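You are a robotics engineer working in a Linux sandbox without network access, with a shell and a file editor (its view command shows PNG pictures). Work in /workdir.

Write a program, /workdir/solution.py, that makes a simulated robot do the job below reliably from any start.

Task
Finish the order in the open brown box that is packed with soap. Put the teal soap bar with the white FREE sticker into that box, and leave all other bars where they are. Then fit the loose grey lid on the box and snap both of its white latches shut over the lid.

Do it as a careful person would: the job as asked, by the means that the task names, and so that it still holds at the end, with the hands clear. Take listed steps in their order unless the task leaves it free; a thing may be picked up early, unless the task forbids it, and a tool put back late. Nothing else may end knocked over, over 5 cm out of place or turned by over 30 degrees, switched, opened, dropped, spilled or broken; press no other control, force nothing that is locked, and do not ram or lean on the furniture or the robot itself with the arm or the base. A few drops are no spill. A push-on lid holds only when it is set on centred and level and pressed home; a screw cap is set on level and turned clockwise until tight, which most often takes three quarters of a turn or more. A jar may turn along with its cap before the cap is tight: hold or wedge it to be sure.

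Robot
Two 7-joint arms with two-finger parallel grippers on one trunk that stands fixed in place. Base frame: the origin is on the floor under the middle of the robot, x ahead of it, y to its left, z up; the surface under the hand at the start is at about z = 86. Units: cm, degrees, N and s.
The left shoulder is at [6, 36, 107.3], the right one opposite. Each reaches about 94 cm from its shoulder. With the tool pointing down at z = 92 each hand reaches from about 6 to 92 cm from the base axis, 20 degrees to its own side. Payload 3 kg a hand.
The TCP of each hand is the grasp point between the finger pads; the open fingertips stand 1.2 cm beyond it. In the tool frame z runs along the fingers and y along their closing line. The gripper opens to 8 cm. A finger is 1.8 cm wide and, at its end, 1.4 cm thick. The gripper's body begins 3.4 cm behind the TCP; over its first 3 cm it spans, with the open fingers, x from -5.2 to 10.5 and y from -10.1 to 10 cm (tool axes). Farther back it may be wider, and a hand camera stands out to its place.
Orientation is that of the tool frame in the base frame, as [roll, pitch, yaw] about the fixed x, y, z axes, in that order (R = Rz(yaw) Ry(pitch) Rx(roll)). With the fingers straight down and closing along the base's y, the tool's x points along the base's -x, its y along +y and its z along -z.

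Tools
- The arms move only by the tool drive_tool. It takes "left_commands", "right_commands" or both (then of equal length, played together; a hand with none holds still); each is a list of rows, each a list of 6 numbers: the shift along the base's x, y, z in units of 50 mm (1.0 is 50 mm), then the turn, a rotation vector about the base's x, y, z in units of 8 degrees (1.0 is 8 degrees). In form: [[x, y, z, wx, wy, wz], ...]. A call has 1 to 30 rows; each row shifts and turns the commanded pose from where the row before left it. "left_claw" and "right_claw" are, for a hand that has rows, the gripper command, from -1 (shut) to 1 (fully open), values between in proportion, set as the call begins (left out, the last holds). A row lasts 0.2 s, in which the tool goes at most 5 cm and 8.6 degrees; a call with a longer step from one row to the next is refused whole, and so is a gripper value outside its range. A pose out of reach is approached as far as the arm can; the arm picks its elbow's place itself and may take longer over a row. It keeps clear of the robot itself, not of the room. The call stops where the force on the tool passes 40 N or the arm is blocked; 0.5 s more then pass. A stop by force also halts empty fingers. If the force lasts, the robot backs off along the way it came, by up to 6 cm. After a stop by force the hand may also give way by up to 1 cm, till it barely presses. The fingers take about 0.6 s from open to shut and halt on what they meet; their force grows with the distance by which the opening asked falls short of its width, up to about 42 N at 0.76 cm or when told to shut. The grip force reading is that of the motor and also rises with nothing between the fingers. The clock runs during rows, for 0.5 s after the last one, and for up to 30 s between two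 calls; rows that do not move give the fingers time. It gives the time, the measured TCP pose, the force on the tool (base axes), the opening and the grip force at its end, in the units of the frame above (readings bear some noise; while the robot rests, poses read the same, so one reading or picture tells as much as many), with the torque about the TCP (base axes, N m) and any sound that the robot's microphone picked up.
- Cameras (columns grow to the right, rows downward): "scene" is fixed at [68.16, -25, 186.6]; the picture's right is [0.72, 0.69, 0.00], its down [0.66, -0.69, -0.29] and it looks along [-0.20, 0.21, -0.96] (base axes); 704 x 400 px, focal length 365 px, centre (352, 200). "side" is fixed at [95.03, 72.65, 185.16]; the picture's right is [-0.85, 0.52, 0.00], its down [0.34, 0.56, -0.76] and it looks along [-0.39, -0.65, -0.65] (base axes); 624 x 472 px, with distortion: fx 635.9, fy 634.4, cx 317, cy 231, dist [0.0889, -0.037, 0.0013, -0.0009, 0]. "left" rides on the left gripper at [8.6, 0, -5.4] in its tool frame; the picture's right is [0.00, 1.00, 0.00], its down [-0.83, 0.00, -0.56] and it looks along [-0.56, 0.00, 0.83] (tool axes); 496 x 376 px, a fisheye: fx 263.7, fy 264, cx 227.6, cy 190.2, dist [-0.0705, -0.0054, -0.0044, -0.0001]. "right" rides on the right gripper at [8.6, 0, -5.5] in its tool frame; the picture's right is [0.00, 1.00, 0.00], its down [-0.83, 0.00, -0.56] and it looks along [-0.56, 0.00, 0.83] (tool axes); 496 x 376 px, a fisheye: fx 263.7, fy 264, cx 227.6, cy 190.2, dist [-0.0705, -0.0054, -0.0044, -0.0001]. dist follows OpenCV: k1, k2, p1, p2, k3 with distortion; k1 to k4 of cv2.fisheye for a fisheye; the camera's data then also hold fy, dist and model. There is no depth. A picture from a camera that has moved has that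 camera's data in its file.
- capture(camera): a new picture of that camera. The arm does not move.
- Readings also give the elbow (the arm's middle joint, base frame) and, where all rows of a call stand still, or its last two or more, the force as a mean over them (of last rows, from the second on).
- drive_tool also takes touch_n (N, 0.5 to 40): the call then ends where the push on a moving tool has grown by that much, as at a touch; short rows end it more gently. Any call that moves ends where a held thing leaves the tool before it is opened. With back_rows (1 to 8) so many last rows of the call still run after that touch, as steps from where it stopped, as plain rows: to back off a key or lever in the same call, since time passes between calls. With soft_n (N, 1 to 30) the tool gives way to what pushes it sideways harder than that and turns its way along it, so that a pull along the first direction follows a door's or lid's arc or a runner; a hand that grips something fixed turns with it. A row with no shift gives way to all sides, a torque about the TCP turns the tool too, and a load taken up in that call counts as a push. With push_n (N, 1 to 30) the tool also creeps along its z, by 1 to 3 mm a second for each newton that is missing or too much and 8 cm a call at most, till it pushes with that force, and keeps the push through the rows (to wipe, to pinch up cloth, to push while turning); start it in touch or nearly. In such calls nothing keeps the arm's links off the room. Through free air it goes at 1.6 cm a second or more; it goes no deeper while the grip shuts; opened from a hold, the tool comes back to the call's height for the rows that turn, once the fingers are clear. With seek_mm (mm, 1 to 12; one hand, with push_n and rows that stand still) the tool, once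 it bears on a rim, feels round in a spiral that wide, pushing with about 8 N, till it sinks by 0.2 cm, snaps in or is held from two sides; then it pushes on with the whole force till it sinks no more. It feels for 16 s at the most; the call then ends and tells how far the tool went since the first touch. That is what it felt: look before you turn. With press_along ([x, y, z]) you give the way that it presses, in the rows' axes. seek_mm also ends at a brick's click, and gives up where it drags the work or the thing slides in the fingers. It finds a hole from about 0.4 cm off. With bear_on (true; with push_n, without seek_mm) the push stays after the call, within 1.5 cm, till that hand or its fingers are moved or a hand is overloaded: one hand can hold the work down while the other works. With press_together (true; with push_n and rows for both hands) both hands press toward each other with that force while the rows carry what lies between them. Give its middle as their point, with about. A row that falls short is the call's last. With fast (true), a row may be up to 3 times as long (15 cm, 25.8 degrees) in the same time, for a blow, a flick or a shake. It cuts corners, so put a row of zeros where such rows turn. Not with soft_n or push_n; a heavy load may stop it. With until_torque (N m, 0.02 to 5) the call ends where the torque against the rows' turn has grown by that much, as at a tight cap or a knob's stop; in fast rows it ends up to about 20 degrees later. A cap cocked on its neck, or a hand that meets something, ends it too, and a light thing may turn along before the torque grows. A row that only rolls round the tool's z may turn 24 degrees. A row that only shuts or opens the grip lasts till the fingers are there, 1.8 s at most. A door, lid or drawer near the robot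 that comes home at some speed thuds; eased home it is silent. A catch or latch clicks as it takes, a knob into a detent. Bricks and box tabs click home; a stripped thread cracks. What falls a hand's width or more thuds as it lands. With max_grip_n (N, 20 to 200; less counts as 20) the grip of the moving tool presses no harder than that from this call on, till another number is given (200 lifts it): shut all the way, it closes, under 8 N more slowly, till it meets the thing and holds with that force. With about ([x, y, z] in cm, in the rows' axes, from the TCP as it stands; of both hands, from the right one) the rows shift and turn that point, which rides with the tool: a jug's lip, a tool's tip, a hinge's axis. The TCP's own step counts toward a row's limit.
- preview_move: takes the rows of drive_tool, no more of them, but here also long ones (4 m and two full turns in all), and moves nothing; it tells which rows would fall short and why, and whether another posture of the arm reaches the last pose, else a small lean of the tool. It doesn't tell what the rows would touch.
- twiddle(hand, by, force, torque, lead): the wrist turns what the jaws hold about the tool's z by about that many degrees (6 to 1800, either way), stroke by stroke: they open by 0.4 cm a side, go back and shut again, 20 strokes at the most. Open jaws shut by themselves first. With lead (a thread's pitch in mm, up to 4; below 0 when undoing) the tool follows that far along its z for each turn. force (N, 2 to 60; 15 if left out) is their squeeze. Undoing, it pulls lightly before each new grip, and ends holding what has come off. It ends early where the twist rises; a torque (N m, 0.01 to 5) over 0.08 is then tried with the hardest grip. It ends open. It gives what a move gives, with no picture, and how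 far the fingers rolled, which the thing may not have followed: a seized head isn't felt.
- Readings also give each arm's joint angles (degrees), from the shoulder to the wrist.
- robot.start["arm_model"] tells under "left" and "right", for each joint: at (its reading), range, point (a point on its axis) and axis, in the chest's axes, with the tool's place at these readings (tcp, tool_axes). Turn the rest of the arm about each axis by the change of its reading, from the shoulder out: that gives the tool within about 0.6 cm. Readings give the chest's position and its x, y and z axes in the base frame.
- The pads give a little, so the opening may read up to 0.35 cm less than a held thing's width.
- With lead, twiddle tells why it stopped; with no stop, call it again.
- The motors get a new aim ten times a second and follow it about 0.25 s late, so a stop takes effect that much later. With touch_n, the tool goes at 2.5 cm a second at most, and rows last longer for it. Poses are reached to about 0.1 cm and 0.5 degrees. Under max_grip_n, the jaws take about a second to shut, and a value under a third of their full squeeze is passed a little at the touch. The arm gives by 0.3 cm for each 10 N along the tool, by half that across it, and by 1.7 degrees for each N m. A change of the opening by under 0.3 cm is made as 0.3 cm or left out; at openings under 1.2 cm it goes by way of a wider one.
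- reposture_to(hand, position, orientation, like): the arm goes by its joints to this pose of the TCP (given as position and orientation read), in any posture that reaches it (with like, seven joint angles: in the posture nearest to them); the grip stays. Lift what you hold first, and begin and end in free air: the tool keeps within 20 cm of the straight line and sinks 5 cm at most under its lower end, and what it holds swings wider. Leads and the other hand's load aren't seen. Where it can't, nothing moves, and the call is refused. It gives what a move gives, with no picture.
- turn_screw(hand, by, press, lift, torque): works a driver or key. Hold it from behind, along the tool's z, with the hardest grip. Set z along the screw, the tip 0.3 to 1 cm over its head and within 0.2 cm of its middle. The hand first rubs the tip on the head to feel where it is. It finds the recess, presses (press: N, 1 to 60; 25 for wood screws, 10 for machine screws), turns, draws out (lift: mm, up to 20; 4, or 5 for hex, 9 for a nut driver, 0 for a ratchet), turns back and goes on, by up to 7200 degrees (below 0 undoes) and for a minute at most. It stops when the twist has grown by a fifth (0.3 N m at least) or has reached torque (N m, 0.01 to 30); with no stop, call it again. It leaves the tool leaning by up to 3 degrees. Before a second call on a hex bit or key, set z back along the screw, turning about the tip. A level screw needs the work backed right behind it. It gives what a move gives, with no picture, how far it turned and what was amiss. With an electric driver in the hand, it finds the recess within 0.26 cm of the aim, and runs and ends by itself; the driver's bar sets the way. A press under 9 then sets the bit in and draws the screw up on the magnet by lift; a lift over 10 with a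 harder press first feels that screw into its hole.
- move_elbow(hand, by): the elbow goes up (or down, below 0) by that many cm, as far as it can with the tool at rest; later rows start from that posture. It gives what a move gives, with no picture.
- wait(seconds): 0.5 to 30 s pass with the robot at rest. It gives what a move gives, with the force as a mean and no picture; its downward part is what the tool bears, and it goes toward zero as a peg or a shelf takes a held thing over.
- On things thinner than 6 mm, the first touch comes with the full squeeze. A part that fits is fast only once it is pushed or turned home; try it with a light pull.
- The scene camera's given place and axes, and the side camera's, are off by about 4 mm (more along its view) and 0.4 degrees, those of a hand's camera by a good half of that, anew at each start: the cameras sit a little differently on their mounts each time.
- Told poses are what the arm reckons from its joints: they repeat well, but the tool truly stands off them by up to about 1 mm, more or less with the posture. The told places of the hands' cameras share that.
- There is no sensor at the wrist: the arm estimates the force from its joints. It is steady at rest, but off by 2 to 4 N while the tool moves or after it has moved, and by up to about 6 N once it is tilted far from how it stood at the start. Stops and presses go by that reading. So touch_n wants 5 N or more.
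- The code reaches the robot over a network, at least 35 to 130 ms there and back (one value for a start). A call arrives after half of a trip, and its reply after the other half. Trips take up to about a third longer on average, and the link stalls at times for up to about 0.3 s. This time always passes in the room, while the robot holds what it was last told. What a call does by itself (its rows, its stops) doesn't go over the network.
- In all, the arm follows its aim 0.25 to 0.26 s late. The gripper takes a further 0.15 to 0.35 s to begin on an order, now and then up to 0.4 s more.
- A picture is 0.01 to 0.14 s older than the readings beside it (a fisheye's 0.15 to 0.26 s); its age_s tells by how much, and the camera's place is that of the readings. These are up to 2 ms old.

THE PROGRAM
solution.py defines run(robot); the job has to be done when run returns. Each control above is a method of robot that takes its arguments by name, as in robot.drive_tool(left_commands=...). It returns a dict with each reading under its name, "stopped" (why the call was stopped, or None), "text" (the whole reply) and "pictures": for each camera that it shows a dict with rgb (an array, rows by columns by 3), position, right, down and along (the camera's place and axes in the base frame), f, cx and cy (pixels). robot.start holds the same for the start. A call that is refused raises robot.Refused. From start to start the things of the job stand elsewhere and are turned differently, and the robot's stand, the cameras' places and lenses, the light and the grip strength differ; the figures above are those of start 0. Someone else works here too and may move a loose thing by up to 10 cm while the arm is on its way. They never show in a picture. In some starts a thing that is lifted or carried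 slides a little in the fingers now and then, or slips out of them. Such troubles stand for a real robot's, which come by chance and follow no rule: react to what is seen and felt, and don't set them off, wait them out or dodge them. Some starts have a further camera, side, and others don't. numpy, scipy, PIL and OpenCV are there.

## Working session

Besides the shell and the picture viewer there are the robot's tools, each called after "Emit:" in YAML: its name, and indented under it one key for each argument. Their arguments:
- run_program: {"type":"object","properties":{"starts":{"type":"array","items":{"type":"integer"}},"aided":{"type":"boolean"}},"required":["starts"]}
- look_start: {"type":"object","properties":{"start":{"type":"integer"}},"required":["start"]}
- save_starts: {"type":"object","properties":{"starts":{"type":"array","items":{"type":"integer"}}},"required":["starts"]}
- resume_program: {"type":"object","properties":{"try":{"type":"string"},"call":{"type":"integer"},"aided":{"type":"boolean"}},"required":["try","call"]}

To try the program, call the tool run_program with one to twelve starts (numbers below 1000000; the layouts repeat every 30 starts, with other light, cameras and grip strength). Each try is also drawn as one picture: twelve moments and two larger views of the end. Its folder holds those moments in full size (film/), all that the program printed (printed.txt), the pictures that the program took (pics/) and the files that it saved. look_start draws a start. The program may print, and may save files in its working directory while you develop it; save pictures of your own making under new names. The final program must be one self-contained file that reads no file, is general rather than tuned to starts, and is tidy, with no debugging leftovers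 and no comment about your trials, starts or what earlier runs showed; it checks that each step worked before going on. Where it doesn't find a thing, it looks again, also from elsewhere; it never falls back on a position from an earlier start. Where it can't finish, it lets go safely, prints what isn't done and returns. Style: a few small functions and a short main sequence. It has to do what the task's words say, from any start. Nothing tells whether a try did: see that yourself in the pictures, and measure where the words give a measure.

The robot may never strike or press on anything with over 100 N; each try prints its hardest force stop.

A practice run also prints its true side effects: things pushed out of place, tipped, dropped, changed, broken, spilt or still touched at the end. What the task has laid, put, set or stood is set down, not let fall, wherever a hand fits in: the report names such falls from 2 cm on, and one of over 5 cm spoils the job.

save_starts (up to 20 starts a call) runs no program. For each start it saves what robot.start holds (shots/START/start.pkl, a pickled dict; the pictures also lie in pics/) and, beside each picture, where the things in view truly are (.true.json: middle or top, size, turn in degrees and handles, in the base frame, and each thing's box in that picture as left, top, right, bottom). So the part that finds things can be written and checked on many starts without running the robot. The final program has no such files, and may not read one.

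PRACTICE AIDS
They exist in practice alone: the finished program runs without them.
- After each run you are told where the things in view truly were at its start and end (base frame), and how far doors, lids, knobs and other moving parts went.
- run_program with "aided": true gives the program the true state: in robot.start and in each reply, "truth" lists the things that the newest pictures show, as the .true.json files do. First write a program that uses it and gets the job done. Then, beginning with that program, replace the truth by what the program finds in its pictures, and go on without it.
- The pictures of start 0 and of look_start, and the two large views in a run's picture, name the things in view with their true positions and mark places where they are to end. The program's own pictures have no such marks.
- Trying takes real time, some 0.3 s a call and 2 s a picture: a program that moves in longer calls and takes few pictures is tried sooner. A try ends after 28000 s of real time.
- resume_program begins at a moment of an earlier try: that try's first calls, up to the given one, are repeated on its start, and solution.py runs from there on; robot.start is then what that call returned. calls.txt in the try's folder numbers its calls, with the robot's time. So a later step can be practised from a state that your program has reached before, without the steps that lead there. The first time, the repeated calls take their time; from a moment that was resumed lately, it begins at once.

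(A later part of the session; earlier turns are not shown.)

Emit:
run_program:
  starts: [977,1097,1113,1158,1190,1222,1254,1285,1319,1351,1383,1415]

```text
start 977: the program ran to its end; ended at 178 s after 94 calls; force stops 0; side effects: none; picture: runs/025_start977/film.png
truly, at the start (base frame, cm): stickered soap bar middle [77.7, 27.1, 87.0], turned -40.0 degrees; storage box middle [73.7, -8.2, 93.0], turned -88.0 degrees; left box-one latch middle [73.1, 6.6, 98.2], turned to 170.0 degrees (shut 0.0, open 170.0); right box-one latch middle [74.2, -23.1, 98.2], turned to 170.0 degrees (shut 0.0, open 170.0); soap bar middle [71.6, -13.9, 93.6], turned -87.0 degrees; soap bar middle [71.2, -2.3, 93.6], turned -88.0 degrees; soap bar middle [71.0, -14.1, 91.5], turned -88.0 degrees; box lid middle [49.0, -5.0, 86.7], turned -90.0 degrees; soap bar middle [70.5, -2.5, 91.5], turned -88.0 degrees; soap bar middle [78.9, -13.7, 93.7], turned -86.0 degrees; soap bar middle [70.6, -14.2, 89.4], turned -88.0 degrees; soap bar middle [70.1, -2.6, 89.4], turned -88.0 degrees; soap bar middle [78.5, -13.9, 91.6], turned -87.0 degrees
truly, at the end (base frame, cm): stickered soap bar middle [70.9, -4.2, 95.7], turned -88.0 degrees; storage box middle [73.7, -8.5, 93.0], turned -88.0 degrees; left box-one latch middle [73.1, 5.3, 100.1], turned to -0.0 degrees (shut 0.0, open 170.0); right box-one latch middle [74.2, -22.3, 100.1], turned to -0.0 degrees (shut 0.0, open 170.0); box lid middle [73.7, -8.5, 99.6], turned -88.0 degrees; soap bar middle [71.2, -2.6, 93.6], turned -87.0 degrees; soap bar middle [71.6, -14.2, 93.6], turned -87.0 degrees; soap bar middle [78.4, -2.3, 93.6], turned -89.0 degrees; soap bar middle [78.8, -14.0, 93.6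], turned -87.0 degrees; soap bar middle [71.0, -14.4, 91.5], turned -88.0 degrees; soap bar middle [70.1, -2.9, 89.4], turned -88.0 degrees; soap bar middle [70.6, -14.5, 89.4], turned -88.0 degrees; soap bar middle [70.2, -14.5, 87.3], turned -88.0 degrees; soap bar middle [88.8, 14.7, 87.0], turned -89.0 degrees
truly, parts that move: left box-one latch turns from 0 (shut) to 170 (open) degrees: 170 at the start, -0 to 170 on the way, -0 at the end; right box-one latch turns from 0 (shut) to 170 (open) degrees: 170 at the start, -0 to 170 on the way, -0 at the end
Done.

start 1097: the program ran to its end; ended at 186 s after 96 calls; force stops 0; side effects: none; picture: runs/025_start1097/film.png
truly, at the start (base frame, cm): stickered soap bar middle [77.7, 27.1, 87.0], turned -40.0 degrees; storage box middle [73.7, -8.2, 93.0], turned -88.0 degrees; left box-one latch middle [73.1, 6.6, 98.2], turned to 170.0 degrees (shut 0.0, open 170.0); right box-one latch middle [74.2, -23.1, 98.2], turned to 170.0 degrees (shut 0.0, open 170.0); soap bar middle [71.6, -13.9, 93.6], turned -87.0 degrees; soap bar middle [71.0, -14.1, 91.5], turned -88.0 degrees; soap bar middle [70.6, -14.2, 89.4], turned -88.0 degrees; box lid middle [49.0, -5.0, 86.7], turned -90.0 degrees; soap bar middle [70.2, -14.2, 87.3], turned -88.0 degrees; soap bar middle [78.9, -13.7, 93.7], turned -86.0 degrees
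truly, at the end (base frame, cm): stickered soap bar middle [70.7, -3.2, 95.7], turned -88.0 degrees; storage box middle [73.7, -8.3, 93.0], turned -88.0 degrees; left box-one latch middle [73.2, 5.5, 100.1], turned to -0.0 degrees (shut 0.0, open 170.0); right box-one latch middle [74.2, -22.1, 100.1], turned to -0.0 degrees (shut 0.0, open 170.0); box lid middle [73.7, -8.3, 99.6], turned -88.0 degrees; soap bar middle [71.6, -14.0, 93.6], turned -87.0 degrees; soap bar middle [71.3, -2.4, 93.6], turned -88.0 degrees; soap bar middle [78.8, -13.7, 93.6], turned -87.0 degrees; soap bar middle [78.4, -2.0, 93.6], turned -89.0 degrees; soap bar middle [78.4, -13.9, 91.5], turned -87.0 degrees; soap bar middle [88.8, 14.7, 87.0], turned -89.0 degrees
truly, parts that move: left box-one latch turns from 0 (shut) to 170 (open) degrees: 170 at the start, -0 to 170 on the way, -0 at the end; right box-one latch turns from 0 (shut) to 170 (open) degrees: 170 at the start, -0 to 170 on the way, -0 at the end
Done.

start 1113: the program ran to its end; ended at 184 s after 93 calls; force stops 0; side effects: none; picture: runs/025_start1113/film.png
truly, at the start (base frame, cm): stickered soap bar middle [71.7, 22.5, 87.0], turned 19.0 degrees; storage box middle [63.7, -13.2, 93.0], turned -88.0 degrees; left box-one latch middle [63.1, 1.6, 98.2], turned to 170.0 degrees (shut 0.0, open 170.0); right box-one latch middle [64.2, -28.1, 98.2], turned to 170.0 degrees (shut 0.0, open 170.0); soap bar middle [61.2, -7.3, 93.6], turned -88.0 degrees; soap bar middle [61.6, -18.9, 93.6], turned -87.0 degrees; soap bar middle [60.5, -7.5, 91.5], turned -88.0 degrees; soap bar middle [68.4, -7.0, 93.7], turned -89.0 degrees; soap bar middle [61.0, -19.1, 91.5], turned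 -88.0 degrees; soap bar middle [60.1, -7.6, 89.4], turned -88.0 degrees; soap bar middle [68.0, -7.2, 91.6], turned -89.0 degrees; soap bar middle [60.6, -19.2, 89.4], turned -88.0 degrees; soap bar middle [59.8, -7.6, 87.3], turned -88.0 degrees; soap bar middle [68.9, -18.7, 93.7], turned -86.0 degrees; box lid middle [39.0, -10.0, 86.7], turned -90.0 degrees; soap bar middle [67.6, -7.2, 89.5], turned -90.0 degrees
truly, at the end (base frame, cm): stickered soap bar middle [61.1, -8.1, 95.7], turned -88.0 degrees; storage box middle [63.7, -13.1, 93.0], turned -88.0 degrees; left box-one latch middle [63.1, 0.7, 100.1], turned to -0.0 degrees (shut 0.0, open 170.0); right box-one latch middle [64.2, -26.9, 100.1], turned to -0.0 degrees (shut 0.0, open 170.0); box lid middle [63.7, -13.1, 99.6], turned -88.0 degrees; soap bar middle [61.2, -7.2, 93.6], turned -88.0 degrees; soap bar middle [61.5, -18.8, 93.6], turned -87.0 degrees; soap bar middle [68.4, -6.8, 93.6], turned -89.0 degrees; soap bar middle [68.8, -18.5, 93.6], turned -87.0 degrees; soap bar middle [78.8, 9.7, 87.0], turned -89.0 degrees
truly, parts that move: left box-one latch turns from 0 (shut) to 170 (open) degrees: 170 at the start, -0 to 170 on the way, -0 at the end; right box-one latch turns from 0 (shut) to 170 (open) degrees: 170 at the start, -0 to 170 on the way, -0 at the end
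Done.

start 1158: the program ran to its end; ended at 313 s after 151 calls; force stops 0; side effects: none; picture: runs/025_start1158/film.png
truly, at the start (base frame, cm): stickered soap bar middle [47.6, 30.2, 87.0], turned -124.0 degrees; storage box middle [73.7, -3.3, 93.0], turned -88.0 degrees; left box-one latch middle [73.1, 11.6, 98.2], turned to 170.0 degrees (shut 0.0, open 170.0); right box-one latch middle [74.2, -18.1, 98.2], turned to 170.0 degrees (shut 0.0, open 170.0); soap bar middle [71.2, 2.6, 93.6], turned -88.0 degrees; soap bar middle [70.5, 2.5, 91.5], turned -88.0 degrees; soap bar middle [78.4, 3.0, 93.7], turned -89.0 degrees
truly, at the end (base frame, cm): stickered soap bar middle [71.0, 1.9, 95.7], turned -88.0 degrees; storage box middle [73.7, -3.3, 93.0], turned -88.0 degrees; left box-one latch middle [73.1, 10.5, 100.1], turned to -0.0 degrees (shut 0.0, open 170.0); right box-one latch middle [74.2, -17.1, 100.1], turned to -0.0 degrees (shut 0.0, open 170.0); box lid middle [73.7, -3.3, 99.6], turned -88.0 degrees; soap bar middle [71.2, 2.6, 93.6], turned -88.0 degrees; soap bar middle [71.6, -9.0, 93.6], turned -87.0 degrees; soap bar middle [78.4, 3.0, 93.6], turned -89.0 degrees; soap bar middle [78.8, -8.7, 93.6], turned -87.0 degrees; soap bar middle [78.4, -8.9, 91.5], turned -87.0 degrees; soap bar middle [70.6, -9.2, 89.4], turned -88.0 degrees; soap bar middle [70.2, -9.2, 87.3], turned -88.0 degrees; soap bar middle [88.8, 19.7, 87.0], turned -89.0 degrees
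truly, parts that move: left box-one latch turns from 0 (shut) to 170 (open) degrees: 170 at the start, -0 to 170 on the way, -0 at the end; right box-one latch turns from 0 (shut) to 170 (open) degrees: 170 at the start, -0 to 170 on the way, -0 at the end
pack_bar: what the left hand held slipped out
pack_bar: what the left hand held slipped out
Done.

start 1190: the program ran to its end; ended at 204 s after 114 calls; force stops 0; side effects: none; picture: runs/025_start1190/film.png
truly, at the start (base frame, cm): stickered soap bar middle [44.9, 33.1, 87.0], turned -144.0 degrees; storage box middle [63.7, -13.3, 93.0], turned -88.0 degrees; left box-one latch middle [63.1, 1.6, 98.2], turned to 170.0 degrees (shut 0.0, open 170.0); right box-one latch middle [64.2, -28.1, 98.2], turned to 170.0 degrees (shut 0.0, open 170.0); soap bar middle [61.2, -7.4, 93.6], turned -88.0 degrees; soap bar middle [68.4, -7.0, 93.7], turned -89.0 degrees; soap bar middle [60.5, -7.5, 91.5], turned -88.0 degrees; soap bar middle [68.0, -7.2, 91.6], turned -89.0 degrees; soap bar middle [60.1, -7.6, 89.4], turned -88.0 degrees; soap bar middle [67.6, -7.2, 89.5], turned -90.0 degrees; soap bar middle [61.6, -18.9, 93.6], turned -87.0 degrees; soap bar middle [59.8, -7.6, 87.3], turned -88.0 degrees; soap bar middle [61.0, -19.1, 91.5], turned -88.0 degrees; soap bar middle [78.8, 9.7, 87.0], turned -89.0 degrees; soap bar middle [68.8, -18.7, 93.7], turned -86.0 degrees; soap bar middle [60.6, -19.2, 89.4], turned -88.0 degrees
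truly, at the end (base frame, cm): stickered soap bar middle [61.0, -8.8, 95.7], turned -87.0 degrees; storage box middle [63.6, -13.3, 93.0], turned -88.0 degrees; left box-one latch middle [63.1, 0.5, 100.1], turned to -0.0 degrees (shut 0.0, open 170.0); right box-one latch middle [64.1, -27.1, 100.1], turned to -0.0 degrees (shut 0.0, open 170.0); box lid middle [63.6, -13.3, 99.6], turned -88.0 degrees; soap bar middle [61.2, -7.3, 93.6], turned -88.0 degrees; soap bar middle [61.5, -18.9, 93.6], turned -87.0 degrees; soap bar middle [68.3, -7.0, 93.6], turned -89.0 degrees; soap bar middle [68.8, -18.7, 93.6], turned -87.0 degrees; soap bar middle [68.4, -18.9, 91.5], turned -87.0 degrees; soap bar middle [60.5, -19.2, 89.4], turned -88.0 degrees; soap bar middle [59.7, -7.6, 87.3], turned -88.0 degrees; soap bar middle [60.1, -19.2, 87.3], turned -88.0 degrees; soap bar middle [78.8, 9.7, 87.0], turned -89.0 degrees
truly, parts that move: left box-one latch turns from 0 (shut) to 170 (open) degrees: 170 at the start, -0 to 170 on the way, -0 at the end; right box-one latch turns from 0 (shut) to 170 (open) degrees: 170 at the start, -0 to 170 on the way, -0 at the end
Done.

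start 1222: the program ran to its end; ended at 185 s after 91 calls; force stops 0; side effects: none; picture: runs/025_start1222/film.png
truly, at the start (base frame, cm): stickered soap bar middle [42.3, 17.0, 87.0], turned 5.0 degrees; storage box middle [63.7, -8.3, 93.0], turned -88.0 degrees; left box-one latch middle [63.1, 6.6, 98.2], turned to 170.0 degrees (shut 0.0, open 170.0); right box-one latch middle [64.2, -23.1, 98.2], turned to 170.0 degrees (shut 0.0, open 170.0); soap bar middle [61.6, -13.9, 93.6], turned -87.0 degrees; soap bar middle [68.9, -13.7, 93.7], turned -86.0 degrees; soap bar middle [61.0, -14.1, 91.5], turned -88.0 degrees; soap bar middle [68.5, -13.9, 91.6], turned -87.0 degrees; soap bar middle [60.6, -14.2, 89.4], turned -88.0 degrees; soap bar middle [61.2, -2.4, 93.6], turned -88.0 degrees; soap bar middle [68.1, -14.0, 89.5], turned -87.0 degrees; soap bar middle [68.4, -2.0, 93.7], turned -89.0 degrees; soap bar middle [60.2, -14.2, 87.3], turned -88.0 degrees
truly, at the end (base frame, cm): stickered soap bar middle [61.0, -3.6, 95.7], turned -88.0 degrees; storage box middle [63.7, -8.3, 93.0], turned -88.0 degrees; left box-one latch middle [63.1, 5.6, 100.1], turned to -0.0 degrees (shut 0.0, open 170.0); right box-one latch middle [64.2, -22.1, 100.1], turned to -0.0 degrees (shut 0.0, open 170.0); box lid middle [63.7, -8.3, 99.6], turned -88.0 degrees; soap bar middle [61.2, -2.3, 93.6], turned -88.0 degrees; soap bar middle [61.6, -13.9, 93.6], turned -87.0 degrees; soap bar middle [68.4, -2.0, 93.6], turned -89.0 degrees; soap bar middle [68.8, -13.7, 93.6], turned -87.0 degrees; soap bar middle [60.5, -2.5, 91.5], turned -88.0 degrees; soap bar middle [61.0, -14.1, 91.5], turned -88.0 degrees; soap bar middle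 [68.0, -2.2, 91.5], turned -88.0 degrees; soap bar middle [68.4, -13.9, 91.5], turned -87.0 degrees; soap bar middle [68.0, -14.0, 89.4], turned -87.0 degrees; soap bar middle [67.6, -2.2, 89.4], turned -89.0 degrees; soap bar middle [67.6, -13.9, 87.3], turned -87.0 degrees
truly, parts that move: left box-one latch turns from 0 (shut) to 170 (open) degrees: 170 at the start, -0 to 170 on the way, -0 at the end; right box-one latch turns from 0 (shut) to 170 (open) degrees: 170 at the start, -0 to 170 on the way, -0 at the end
Done.

start 1254: the program ran to its end; ended at 177 s after 92 calls; force stops 0; side effects: none; picture: runs/025_start1254/film.png
truly, at the start (base frame, cm): stickered soap bar middle [40.0, 27.8, 87.0], turned 25.0 degrees; storage box middle [68.7, -8.3, 93.0], turned -88.0 degrees; left box-one latch middle [68.1, 6.6, 98.2], turned to 170.0 degrees (shut 0.0, open 170.0); right box-one latch middle [69.2, -23.1, 98.2], turned to 170.0 degrees (shut 0.0, open 170.0); soap bar middle [66.6, -13.9, 93.6], turned -87.0 degrees; soap bar middle [66.0, -14.1, 91.5], turned -88.0 degrees
truly, at the end (base frame, cm): stickered soap bar middle [66.0, -3.7, 95.7], turned -89.0 degrees; storage box middle [68.7, -8.3, 93.0], turned -88.0 degrees; left box-one latch middle [68.2, 5.5, 100.1], turned to -0.0 degrees (shut 0.0, open 170.0); right box-one latch middle [69.2, -22.1, 100.1], turned to -0.0 degrees (shut 0.0, open 170.0); box lid middle [68.7, -8.3, 99.6], turned -87.0 degrees; soap bar middle [66.6, -14.0, 93.6], turned -87.0 degrees; soap bar middle [66.2, -2.4, 93.6], turned -88.0 degrees; soap bar middle [73.8, -13.7, 93.6], turned -87.0 degrees; soap bar middle [73.4, -2.0, 93.6], turned -89.0 degrees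; soap bar middle [66.0, -14.1, 91.5], turned -88.0 degrees; soap bar middle [73.4, -13.9, 91.5], turned -87.0 degrees; soap bar middle [83.8, 14.7, 87.0], turned -89.0 degrees
truly, parts that move: left box-one latch turns from 0 (shut) to 170 (open) degrees: 170 at the start, -0 to 170 on the way, -0 at the end; right box-one latch turns from 0 (shut) to 170 (open) degrees: 170 at the start, -0 to 170 on the way, -0 at the end
Done.

start 1285: the program ran to its end; ended at 184 s after 95 calls; force stops 0; side effects: none; picture: runs/025_start1285/film.png
truly, at the start (base frame, cm): stickered soap bar middle [48.3, 31.5, 87.0], turned 149.0 degrees; storage box middle [68.7, -8.3, 93.0], turned -88.0 degrees; left box-one latch middle [68.1, 6.6, 98.2], turned to 170.0 degrees (shut 0.0, open 170.0); right box-one latch middle [69.2, -23.1, 98.2], turned to 170.0 degrees (shut 0.0, open 170.0); soap bar middle [66.6, -13.9, 93.6], turned -87.0 degrees; soap bar middle [66.0, -14.1, 91.5], turned -88.0 degrees; soap bar middle [73.9, -13.7, 93.7], turned -86.0 degrees; soap bar middle [65.6, -14.2, 89.4], turned -88.0 degrees; soap bar middle [66.2, -2.4, 93.6], turned -88.0 degrees; soap bar middle [73.5, -13.9, 91.6], turned -87.0 degrees; soap bar middle [65.2, -14.2, 87.3], turned -88.0 degrees
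truly, at the end (base frame, cm): stickered soap bar middle [65.8, -3.4, 95.7], turned 92.0 degrees; storage box middle [68.7, -8.3, 93.0], turned -88.0 degrees; left box-one latch middle [68.2, 5.5, 100.1], turned to -0.0 degrees (shut 0.0, open 170.0); right box-one latch middle [69.2, -22.1, 100.1], turned to -0.0 degrees (shut 0.0, open 170.0); box lid middle [68.7, -8.3, 99.6], turned -88.0 degrees; soap bar middle [66.6, -14.0, 93.6], turned -87.0 degrees; soap bar middle [66.2, -2.4, 93.6], turned -88.0 degrees; soap bar middle [73.8, -13.8, 93.6], turned -87.0 degrees; soap bar middle [73.3, -2.0, 93.6], turned -89.0 degrees; soap bar middle [66.0, -14.1, 91.5], turned -88.0 degrees; soap bar middle [65.5, -2.5, 91.5], turned -88.0 degrees; soap bar middle [73.4, -13.9, 91.5], turned -87.0 degrees; soap bar middle [72.9, -2.2, 91.5], turned -88.0 degrees; soap bar middle [65.6, -14.2, 89.4], turned -88.0 degrees; soap bar middle [73.0, -14.0, 89.4], turned -87.0 degrees; soap bar middle [65.2, -14.2, 87.3], turned -88.0 degrees
truly, parts that move: left box-one latch turns from 0 (shut) to 170 (open) degrees: 170 at the start, -0 to 170 on the way, -0 at the end; right box-one latch turns from 0 (shut) to 170 (open) degrees: 170 at the start, -0 to 170 on the way, -0 at the end
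Done.

start 1319: the program ran to its end; ended at 181 s after 90 calls; force stops 0; side effects: none; picture: runs/025_start1319/film.png
truly, at the start (base frame, cm): stickered soap bar middle [48.8, 21.5, 87.0], turned -98.0 degrees; storage box middle [68.7, -8.3, 93.0], turned -88.0 degrees; left box-one latch middle [68.1, 6.6, 98.2], turned to 170.0 degrees (shut 0.0, open 170.0); right box-one latch middle [69.2, -23.1, 98.2], turned to 170.0 degrees (shut 0.0, open 170.0); soap bar middle [66.6, -13.9, 93.6], turned -87.0 degrees; soap bar middle [66.2, -2.4, 93.6], turned -88.0 degrees; soap bar middle [66.0, -14.1, 91.5], turned -88.0 degrees; soap bar middle [73.4, -2.0, 93.7], turned -89.0 degrees; soap bar middle [65.5, -2.5, 91.5], turned -88.0 degrees; soap bar middle [73.9, -13.7, 93.7], turned -86.0 degrees; soap bar middle [65.6, -14.2, 89.4], turned -88.0 degrees; soap bar middle [73.0, -2.2, 91.6], turned -89.0 degrees; soap bar middle [65.1, -2.6, 89.4], turned -88.0 degrees; soap bar middle [73.5, -13.9, 91.6], turned -87.0 degrees; soap bar middle [65.2, -14.2, 87.3], turned -88.0 degrees
truly, at the end (base frame, cm): stickered soap bar middle [65.8, -3.5, 95.7], turned -88.0 degrees; storage box middle [68.7, -8.3, 93.0], turned -88.0 degrees; left box-one latch middle [68.1, 5.5, 100.1], turned to -0.0 degrees (shut 0.0, open 170.0); right box-one latch middle [69.2, -22.1, 100.1], turned to -0.0 degrees (shut 0.0, open 170.0); box lid middle [68.7, -8.3, 99.6], turned -88.0 degrees; soap bar middle [66.6, -13.9, 93.6], turned -87.0 degrees; soap bar middle [66.2, -2.3, 93.6], turned -88.0 degrees; soap bar middle [73.8, -13.7, 93.6], turned -87.0 degrees; soap bar middle [73.4, -2.0, 93.6], turned -89.0 degrees; soap bar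 middle [66.0, -14.1, 91.5], turned -88.0 degrees; soap bar middle [65.5, -2.5, 91.5], turned -88.0 degrees; soap bar middle [73.4, -13.9, 91.5], turned -87.0 degrees; soap bar middle [65.6, -14.2, 89.4], turned -88.0 degrees; soap bar middle [65.1, -2.6, 89.4], turned -88.0 degrees; soap bar middle [83.8, 14.7, 87.0], turned -89.0 degrees
truly, parts that move: left box-one latch turns from 0 (shut) to 170 (open) degrees: 170 at the start, -0 to 170 on the way, -0 at the end; right box-one latch turns from 0 (shut) to 170 (open) degrees: 170 at the start, -0 to 170 on the way, -0 at the end
Done.

start 1351: the program ran to its end; ended at 241 s after 121 calls; force stops 0; side effects: none; picture: runs/025_start1351/film.png
truly, at the start (base frame, cm): stickered soap bar middle [43.6, 35.7, 87.0], turned -41.0 degrees; storage box middle [73.7, -3.3, 93.0], turned -88.0 degrees; left box-one latch middle [73.1, 11.6, 98.2], turned to 170.0 degrees (shut 0.0, open 170.0); right box-one latch middle [74.2, -18.1, 98.2], turned to 170.0 degrees (shut 0.0, open 170.0); soap bar middle [71.2, 2.6, 93.6], turned -88.0 degrees; soap bar middle [70.5, 2.5, 91.5], turned -88.0 degrees; soap bar middle [71.6, -9.0, 93.6], turned -87.0 degrees
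truly, at the end (base frame, cm): stickered soap bar middle [71.1, 1.9, 95.7], turned -88.0 degrees; storage box middle [73.7, -3.3, 93.0], turned -88.0 degrees; left box-one latch middle [73.2, 10.5, 100.1], turned to -0.0 degrees (shut 0.0, open 170.0); right box-one latch middle [74.2, -17.1, 100.1], turned to -0.0 degrees (shut 0.0, open 170.0); box lid middle [73.7, -3.3, 99.6], turned -88.0 degrees; soap bar middle [71.2, 2.6, 93.6], turned -88.0 degrees; soap bar middle [71.6, -9.0, 93.6], turned -87.0 degrees; soap bar middle [78.3, 3.0, 93.6], turned -89.0 degrees; soap bar middle [78.8, -8.8, 93.6], turned -87.0 degrees; soap bar middle [71.0, -9.1, 91.5], turned -88.0 degrees; soap bar middle [78.4, -8.9, 91.5], turned -87.0 degrees; soap bar middle [70.6, -9.2, 89.4], turned -88.0 degrees; soap bar middle [70.1, 2.4, 89.4], turned -88.0 degrees; soap bar middle [70.2, -9.2, 87.3], turned -88.0 degrees; soap bar middle [69.8, 2.3, 87.3], turned -88.0 degrees; soap bar middle [88.8, 19.7, 87.0], turned -89.0 degrees
truly, parts that move: left box-one latch turns from 0 (shut) to 170 (open) degrees: 170 at the start, -0 to 170 on the way, -0 at the end; right box-one latch turns from 0 (shut) to 170 (open) degrees: 170 at the start, -0 to 170 on the way, -0 at the end
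pack_bar: what the left hand held slipped out
Done.

start 1383: the program ran to its end; ended at 374 s after 180 calls; force stops 0; side effects: none; picture: runs/025_start1383/film.png
truly, at the start (base frame, cm): stickered soap bar middle [71.7, 22.5, 87.0], turned 19.0 degrees; storage box middle [63.7, -13.2, 93.0], turned -88.0 degrees; left box-one latch middle [63.1, 1.6, 98.2], turned to 170.0 degrees (shut 0.0, open 170.0); right box-one latch middle [64.2, -28.1, 98.2], turned to 170.0 degrees (shut 0.0, open 170.0); soap bar middle [61.6, -18.9, 93.6], turned -87.0 degrees; soap bar middle [61.0, -19.1, 91.5], turned -88.0 degrees; soap bar middle [60.6, -19.2, 89.4], turned -88.0 degrees; soap bar middle [68.9, -18.7, 93.7], turned -86.0 degrees; soap bar middle [61.2, -7.3, 93.6], turned -88.0 degrees; soap bar middle [68.5, -18.9, 91.6], turned -87.0 degrees; soap bar middle [60.2, -19.2, 87.3], turned -88.0 degrees; soap bar middle [60.5, -7.5, 91.5], turned -88.0 degrees; soap bar middle [68.1, -19.0, 89.5], turned -87.0 degrees; soap bar middle [60.1, -7.6, 89.4], turned -88.0 degrees; box lid middle [39.0, -10.0, 86.7], turned -90.0 degrees; soap bar middle [68.4, -7.0, 93.7], turned -89.0 degrees
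truly, at the end (base frame, cm): stickered soap bar middle [60.8, -8.4, 95.7], turned -88.0 degrees; storage box middle [63.7, -13.3, 93.0], turned -88.0 degrees; left box-one latch middle [63.1, 0.6, 100.1], turned to -0.0 degrees (shut 0.0, open 170.0); right box-one latch middle [64.2, -27.1, 100.1], turned to -0.0 degrees (shut 0.0, open 170.0); box lid middle [63.7, -13.3, 99.6], turned -88.0 degrees; soap bar middle [61.2, -7.3, 93.6], turned -88.0 degrees; soap bar middle [61.6, -18.9, 93.6], turned -87.0 degrees; soap bar middle [68.4, -7.0, 93.6], turned -89.0 degrees; soap bar middle [68.8, -18.7, 93.6], turned -87.0 degrees; soap bar middle [60.2, -19.2, 87.3], turned -88.0 degrees; soap bar middle [78.8, 9.7, 87.0], turned -89.0 degrees
truly, parts that move: left box-one latch turns from 0 (shut) to 170 (open) degrees: 170 at the start, -0 to 170 on the way, -0 at the end; right box-one latch turns from 0 (shut) to 170 (open) degrees: 170 at the start, -0 to 170 on the way, -0 at the end
pack_bar: what the left hand held slipped out
pack_bar: what the left hand held slipped out
pack_bar: what the left hand held slipped out
Done.

start 1415: the program ran to its end; ended at 178 s after 92 calls; force stops 0; side effects: none; picture: runs/025_start1415/film.png
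truly, at the start (base frame, cm): stickered soap bar middle [44.5, 21.9, 87.0], turned -29.0 degrees; storage box middle [68.7, -13.2, 93.0], turned -88.0 degrees; left box-one latch middle [68.1, 1.6, 98.2], turned to 170.0 degrees (shut 0.0, open 170.0); right box-one latch middle [69.2, -28.1, 98.2], turned to 170.0 degrees (shut 0.0, open 170.0); soap bar middle [66.2, -7.3, 93.6], turned -88.0 degrees; soap bar middle [66.6, -18.9, 93.6], turned -87.0 degrees; soap bar middle [65.5, -7.5, 91.5], turned -88.0 degrees; soap bar middle [73.4, -7.0, 93.7], turned -89.0 degrees; soap bar middle [66.0, -19.1, 91.5], turned -88.0 degrees; soap bar middle [65.1, -7.6, 89.4], turned -88.0 degrees; soap bar middle [73.9, -18.7, 93.7], turned -86.0 degrees; soap bar middle [73.0, -7.2, 91.6], turned -89.0 degrees; soap bar middle [65.6, -19.2, 89.4], turned -88.0 degrees; soap bar middle [73.5, -18.9, 91.6], turned -87.0 degrees; soap bar middle [65.2, -19.2, 87.3], turned -88.0 degrees; soap bar middle [73.1, -19.0, 89.5], turned -87.0 degrees
truly, at the end (base frame, cm): stickered soap bar middle [66.1, -8.0, 95.7], turned -88.0 degrees; storage box middle [68.7, -13.2, 93.0], turned -88.0 degrees; left box-one latch middle [68.1, 0.6, 100.1], turned to -0.0 degrees (shut 0.0, open 170.0); right box-one latch middle [69.2, -27.0, 100.1], turned to -0.0 degrees (shut 0.0, open 170.0); box lid middle [68.7, -13.2, 99.6], turned -88.0 degrees; soap bar middle [66.2, -7.3, 93.6], turned -88.0 degrees; soap bar middle [66.6, -18.9, 93.6], turned -87.0 degrees; soap bar middle [73.8, -18.7, 93.6], turned -87.0 degrees; soap bar middle [73.4, -7.0, 93.6], turned -89.0 degrees; soap bar middle [66.0, -19.1, 91.5], turned -88.0 degrees; soap bar middle [73.4, -18.9, 91.5],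 turned -87.0 degrees; soap bar middle [73.0, -7.1, 91.5], turned -88.0 degrees; soap bar middle [65.6, -19.1, 89.4], turned -88.0 degrees; soap bar middle [73.0, -18.9, 89.4], turned -87.0 degrees; soap bar middle [65.2, -19.1, 87.3], turned -88.0 degrees; soap bar middle [72.6, -18.9, 87.3], turned -87.0 degrees
truly, parts that move: left box-one latch turns from 0 (shut) to 170 (open) degrees: 170 at the start, -0 to 170 on the way, -0 at the end; right box-one latch turns from 0 (shut) to 170 (open) degrees: 170 at the start, -0 to 170 on the way, -0 at the end
Done.
```

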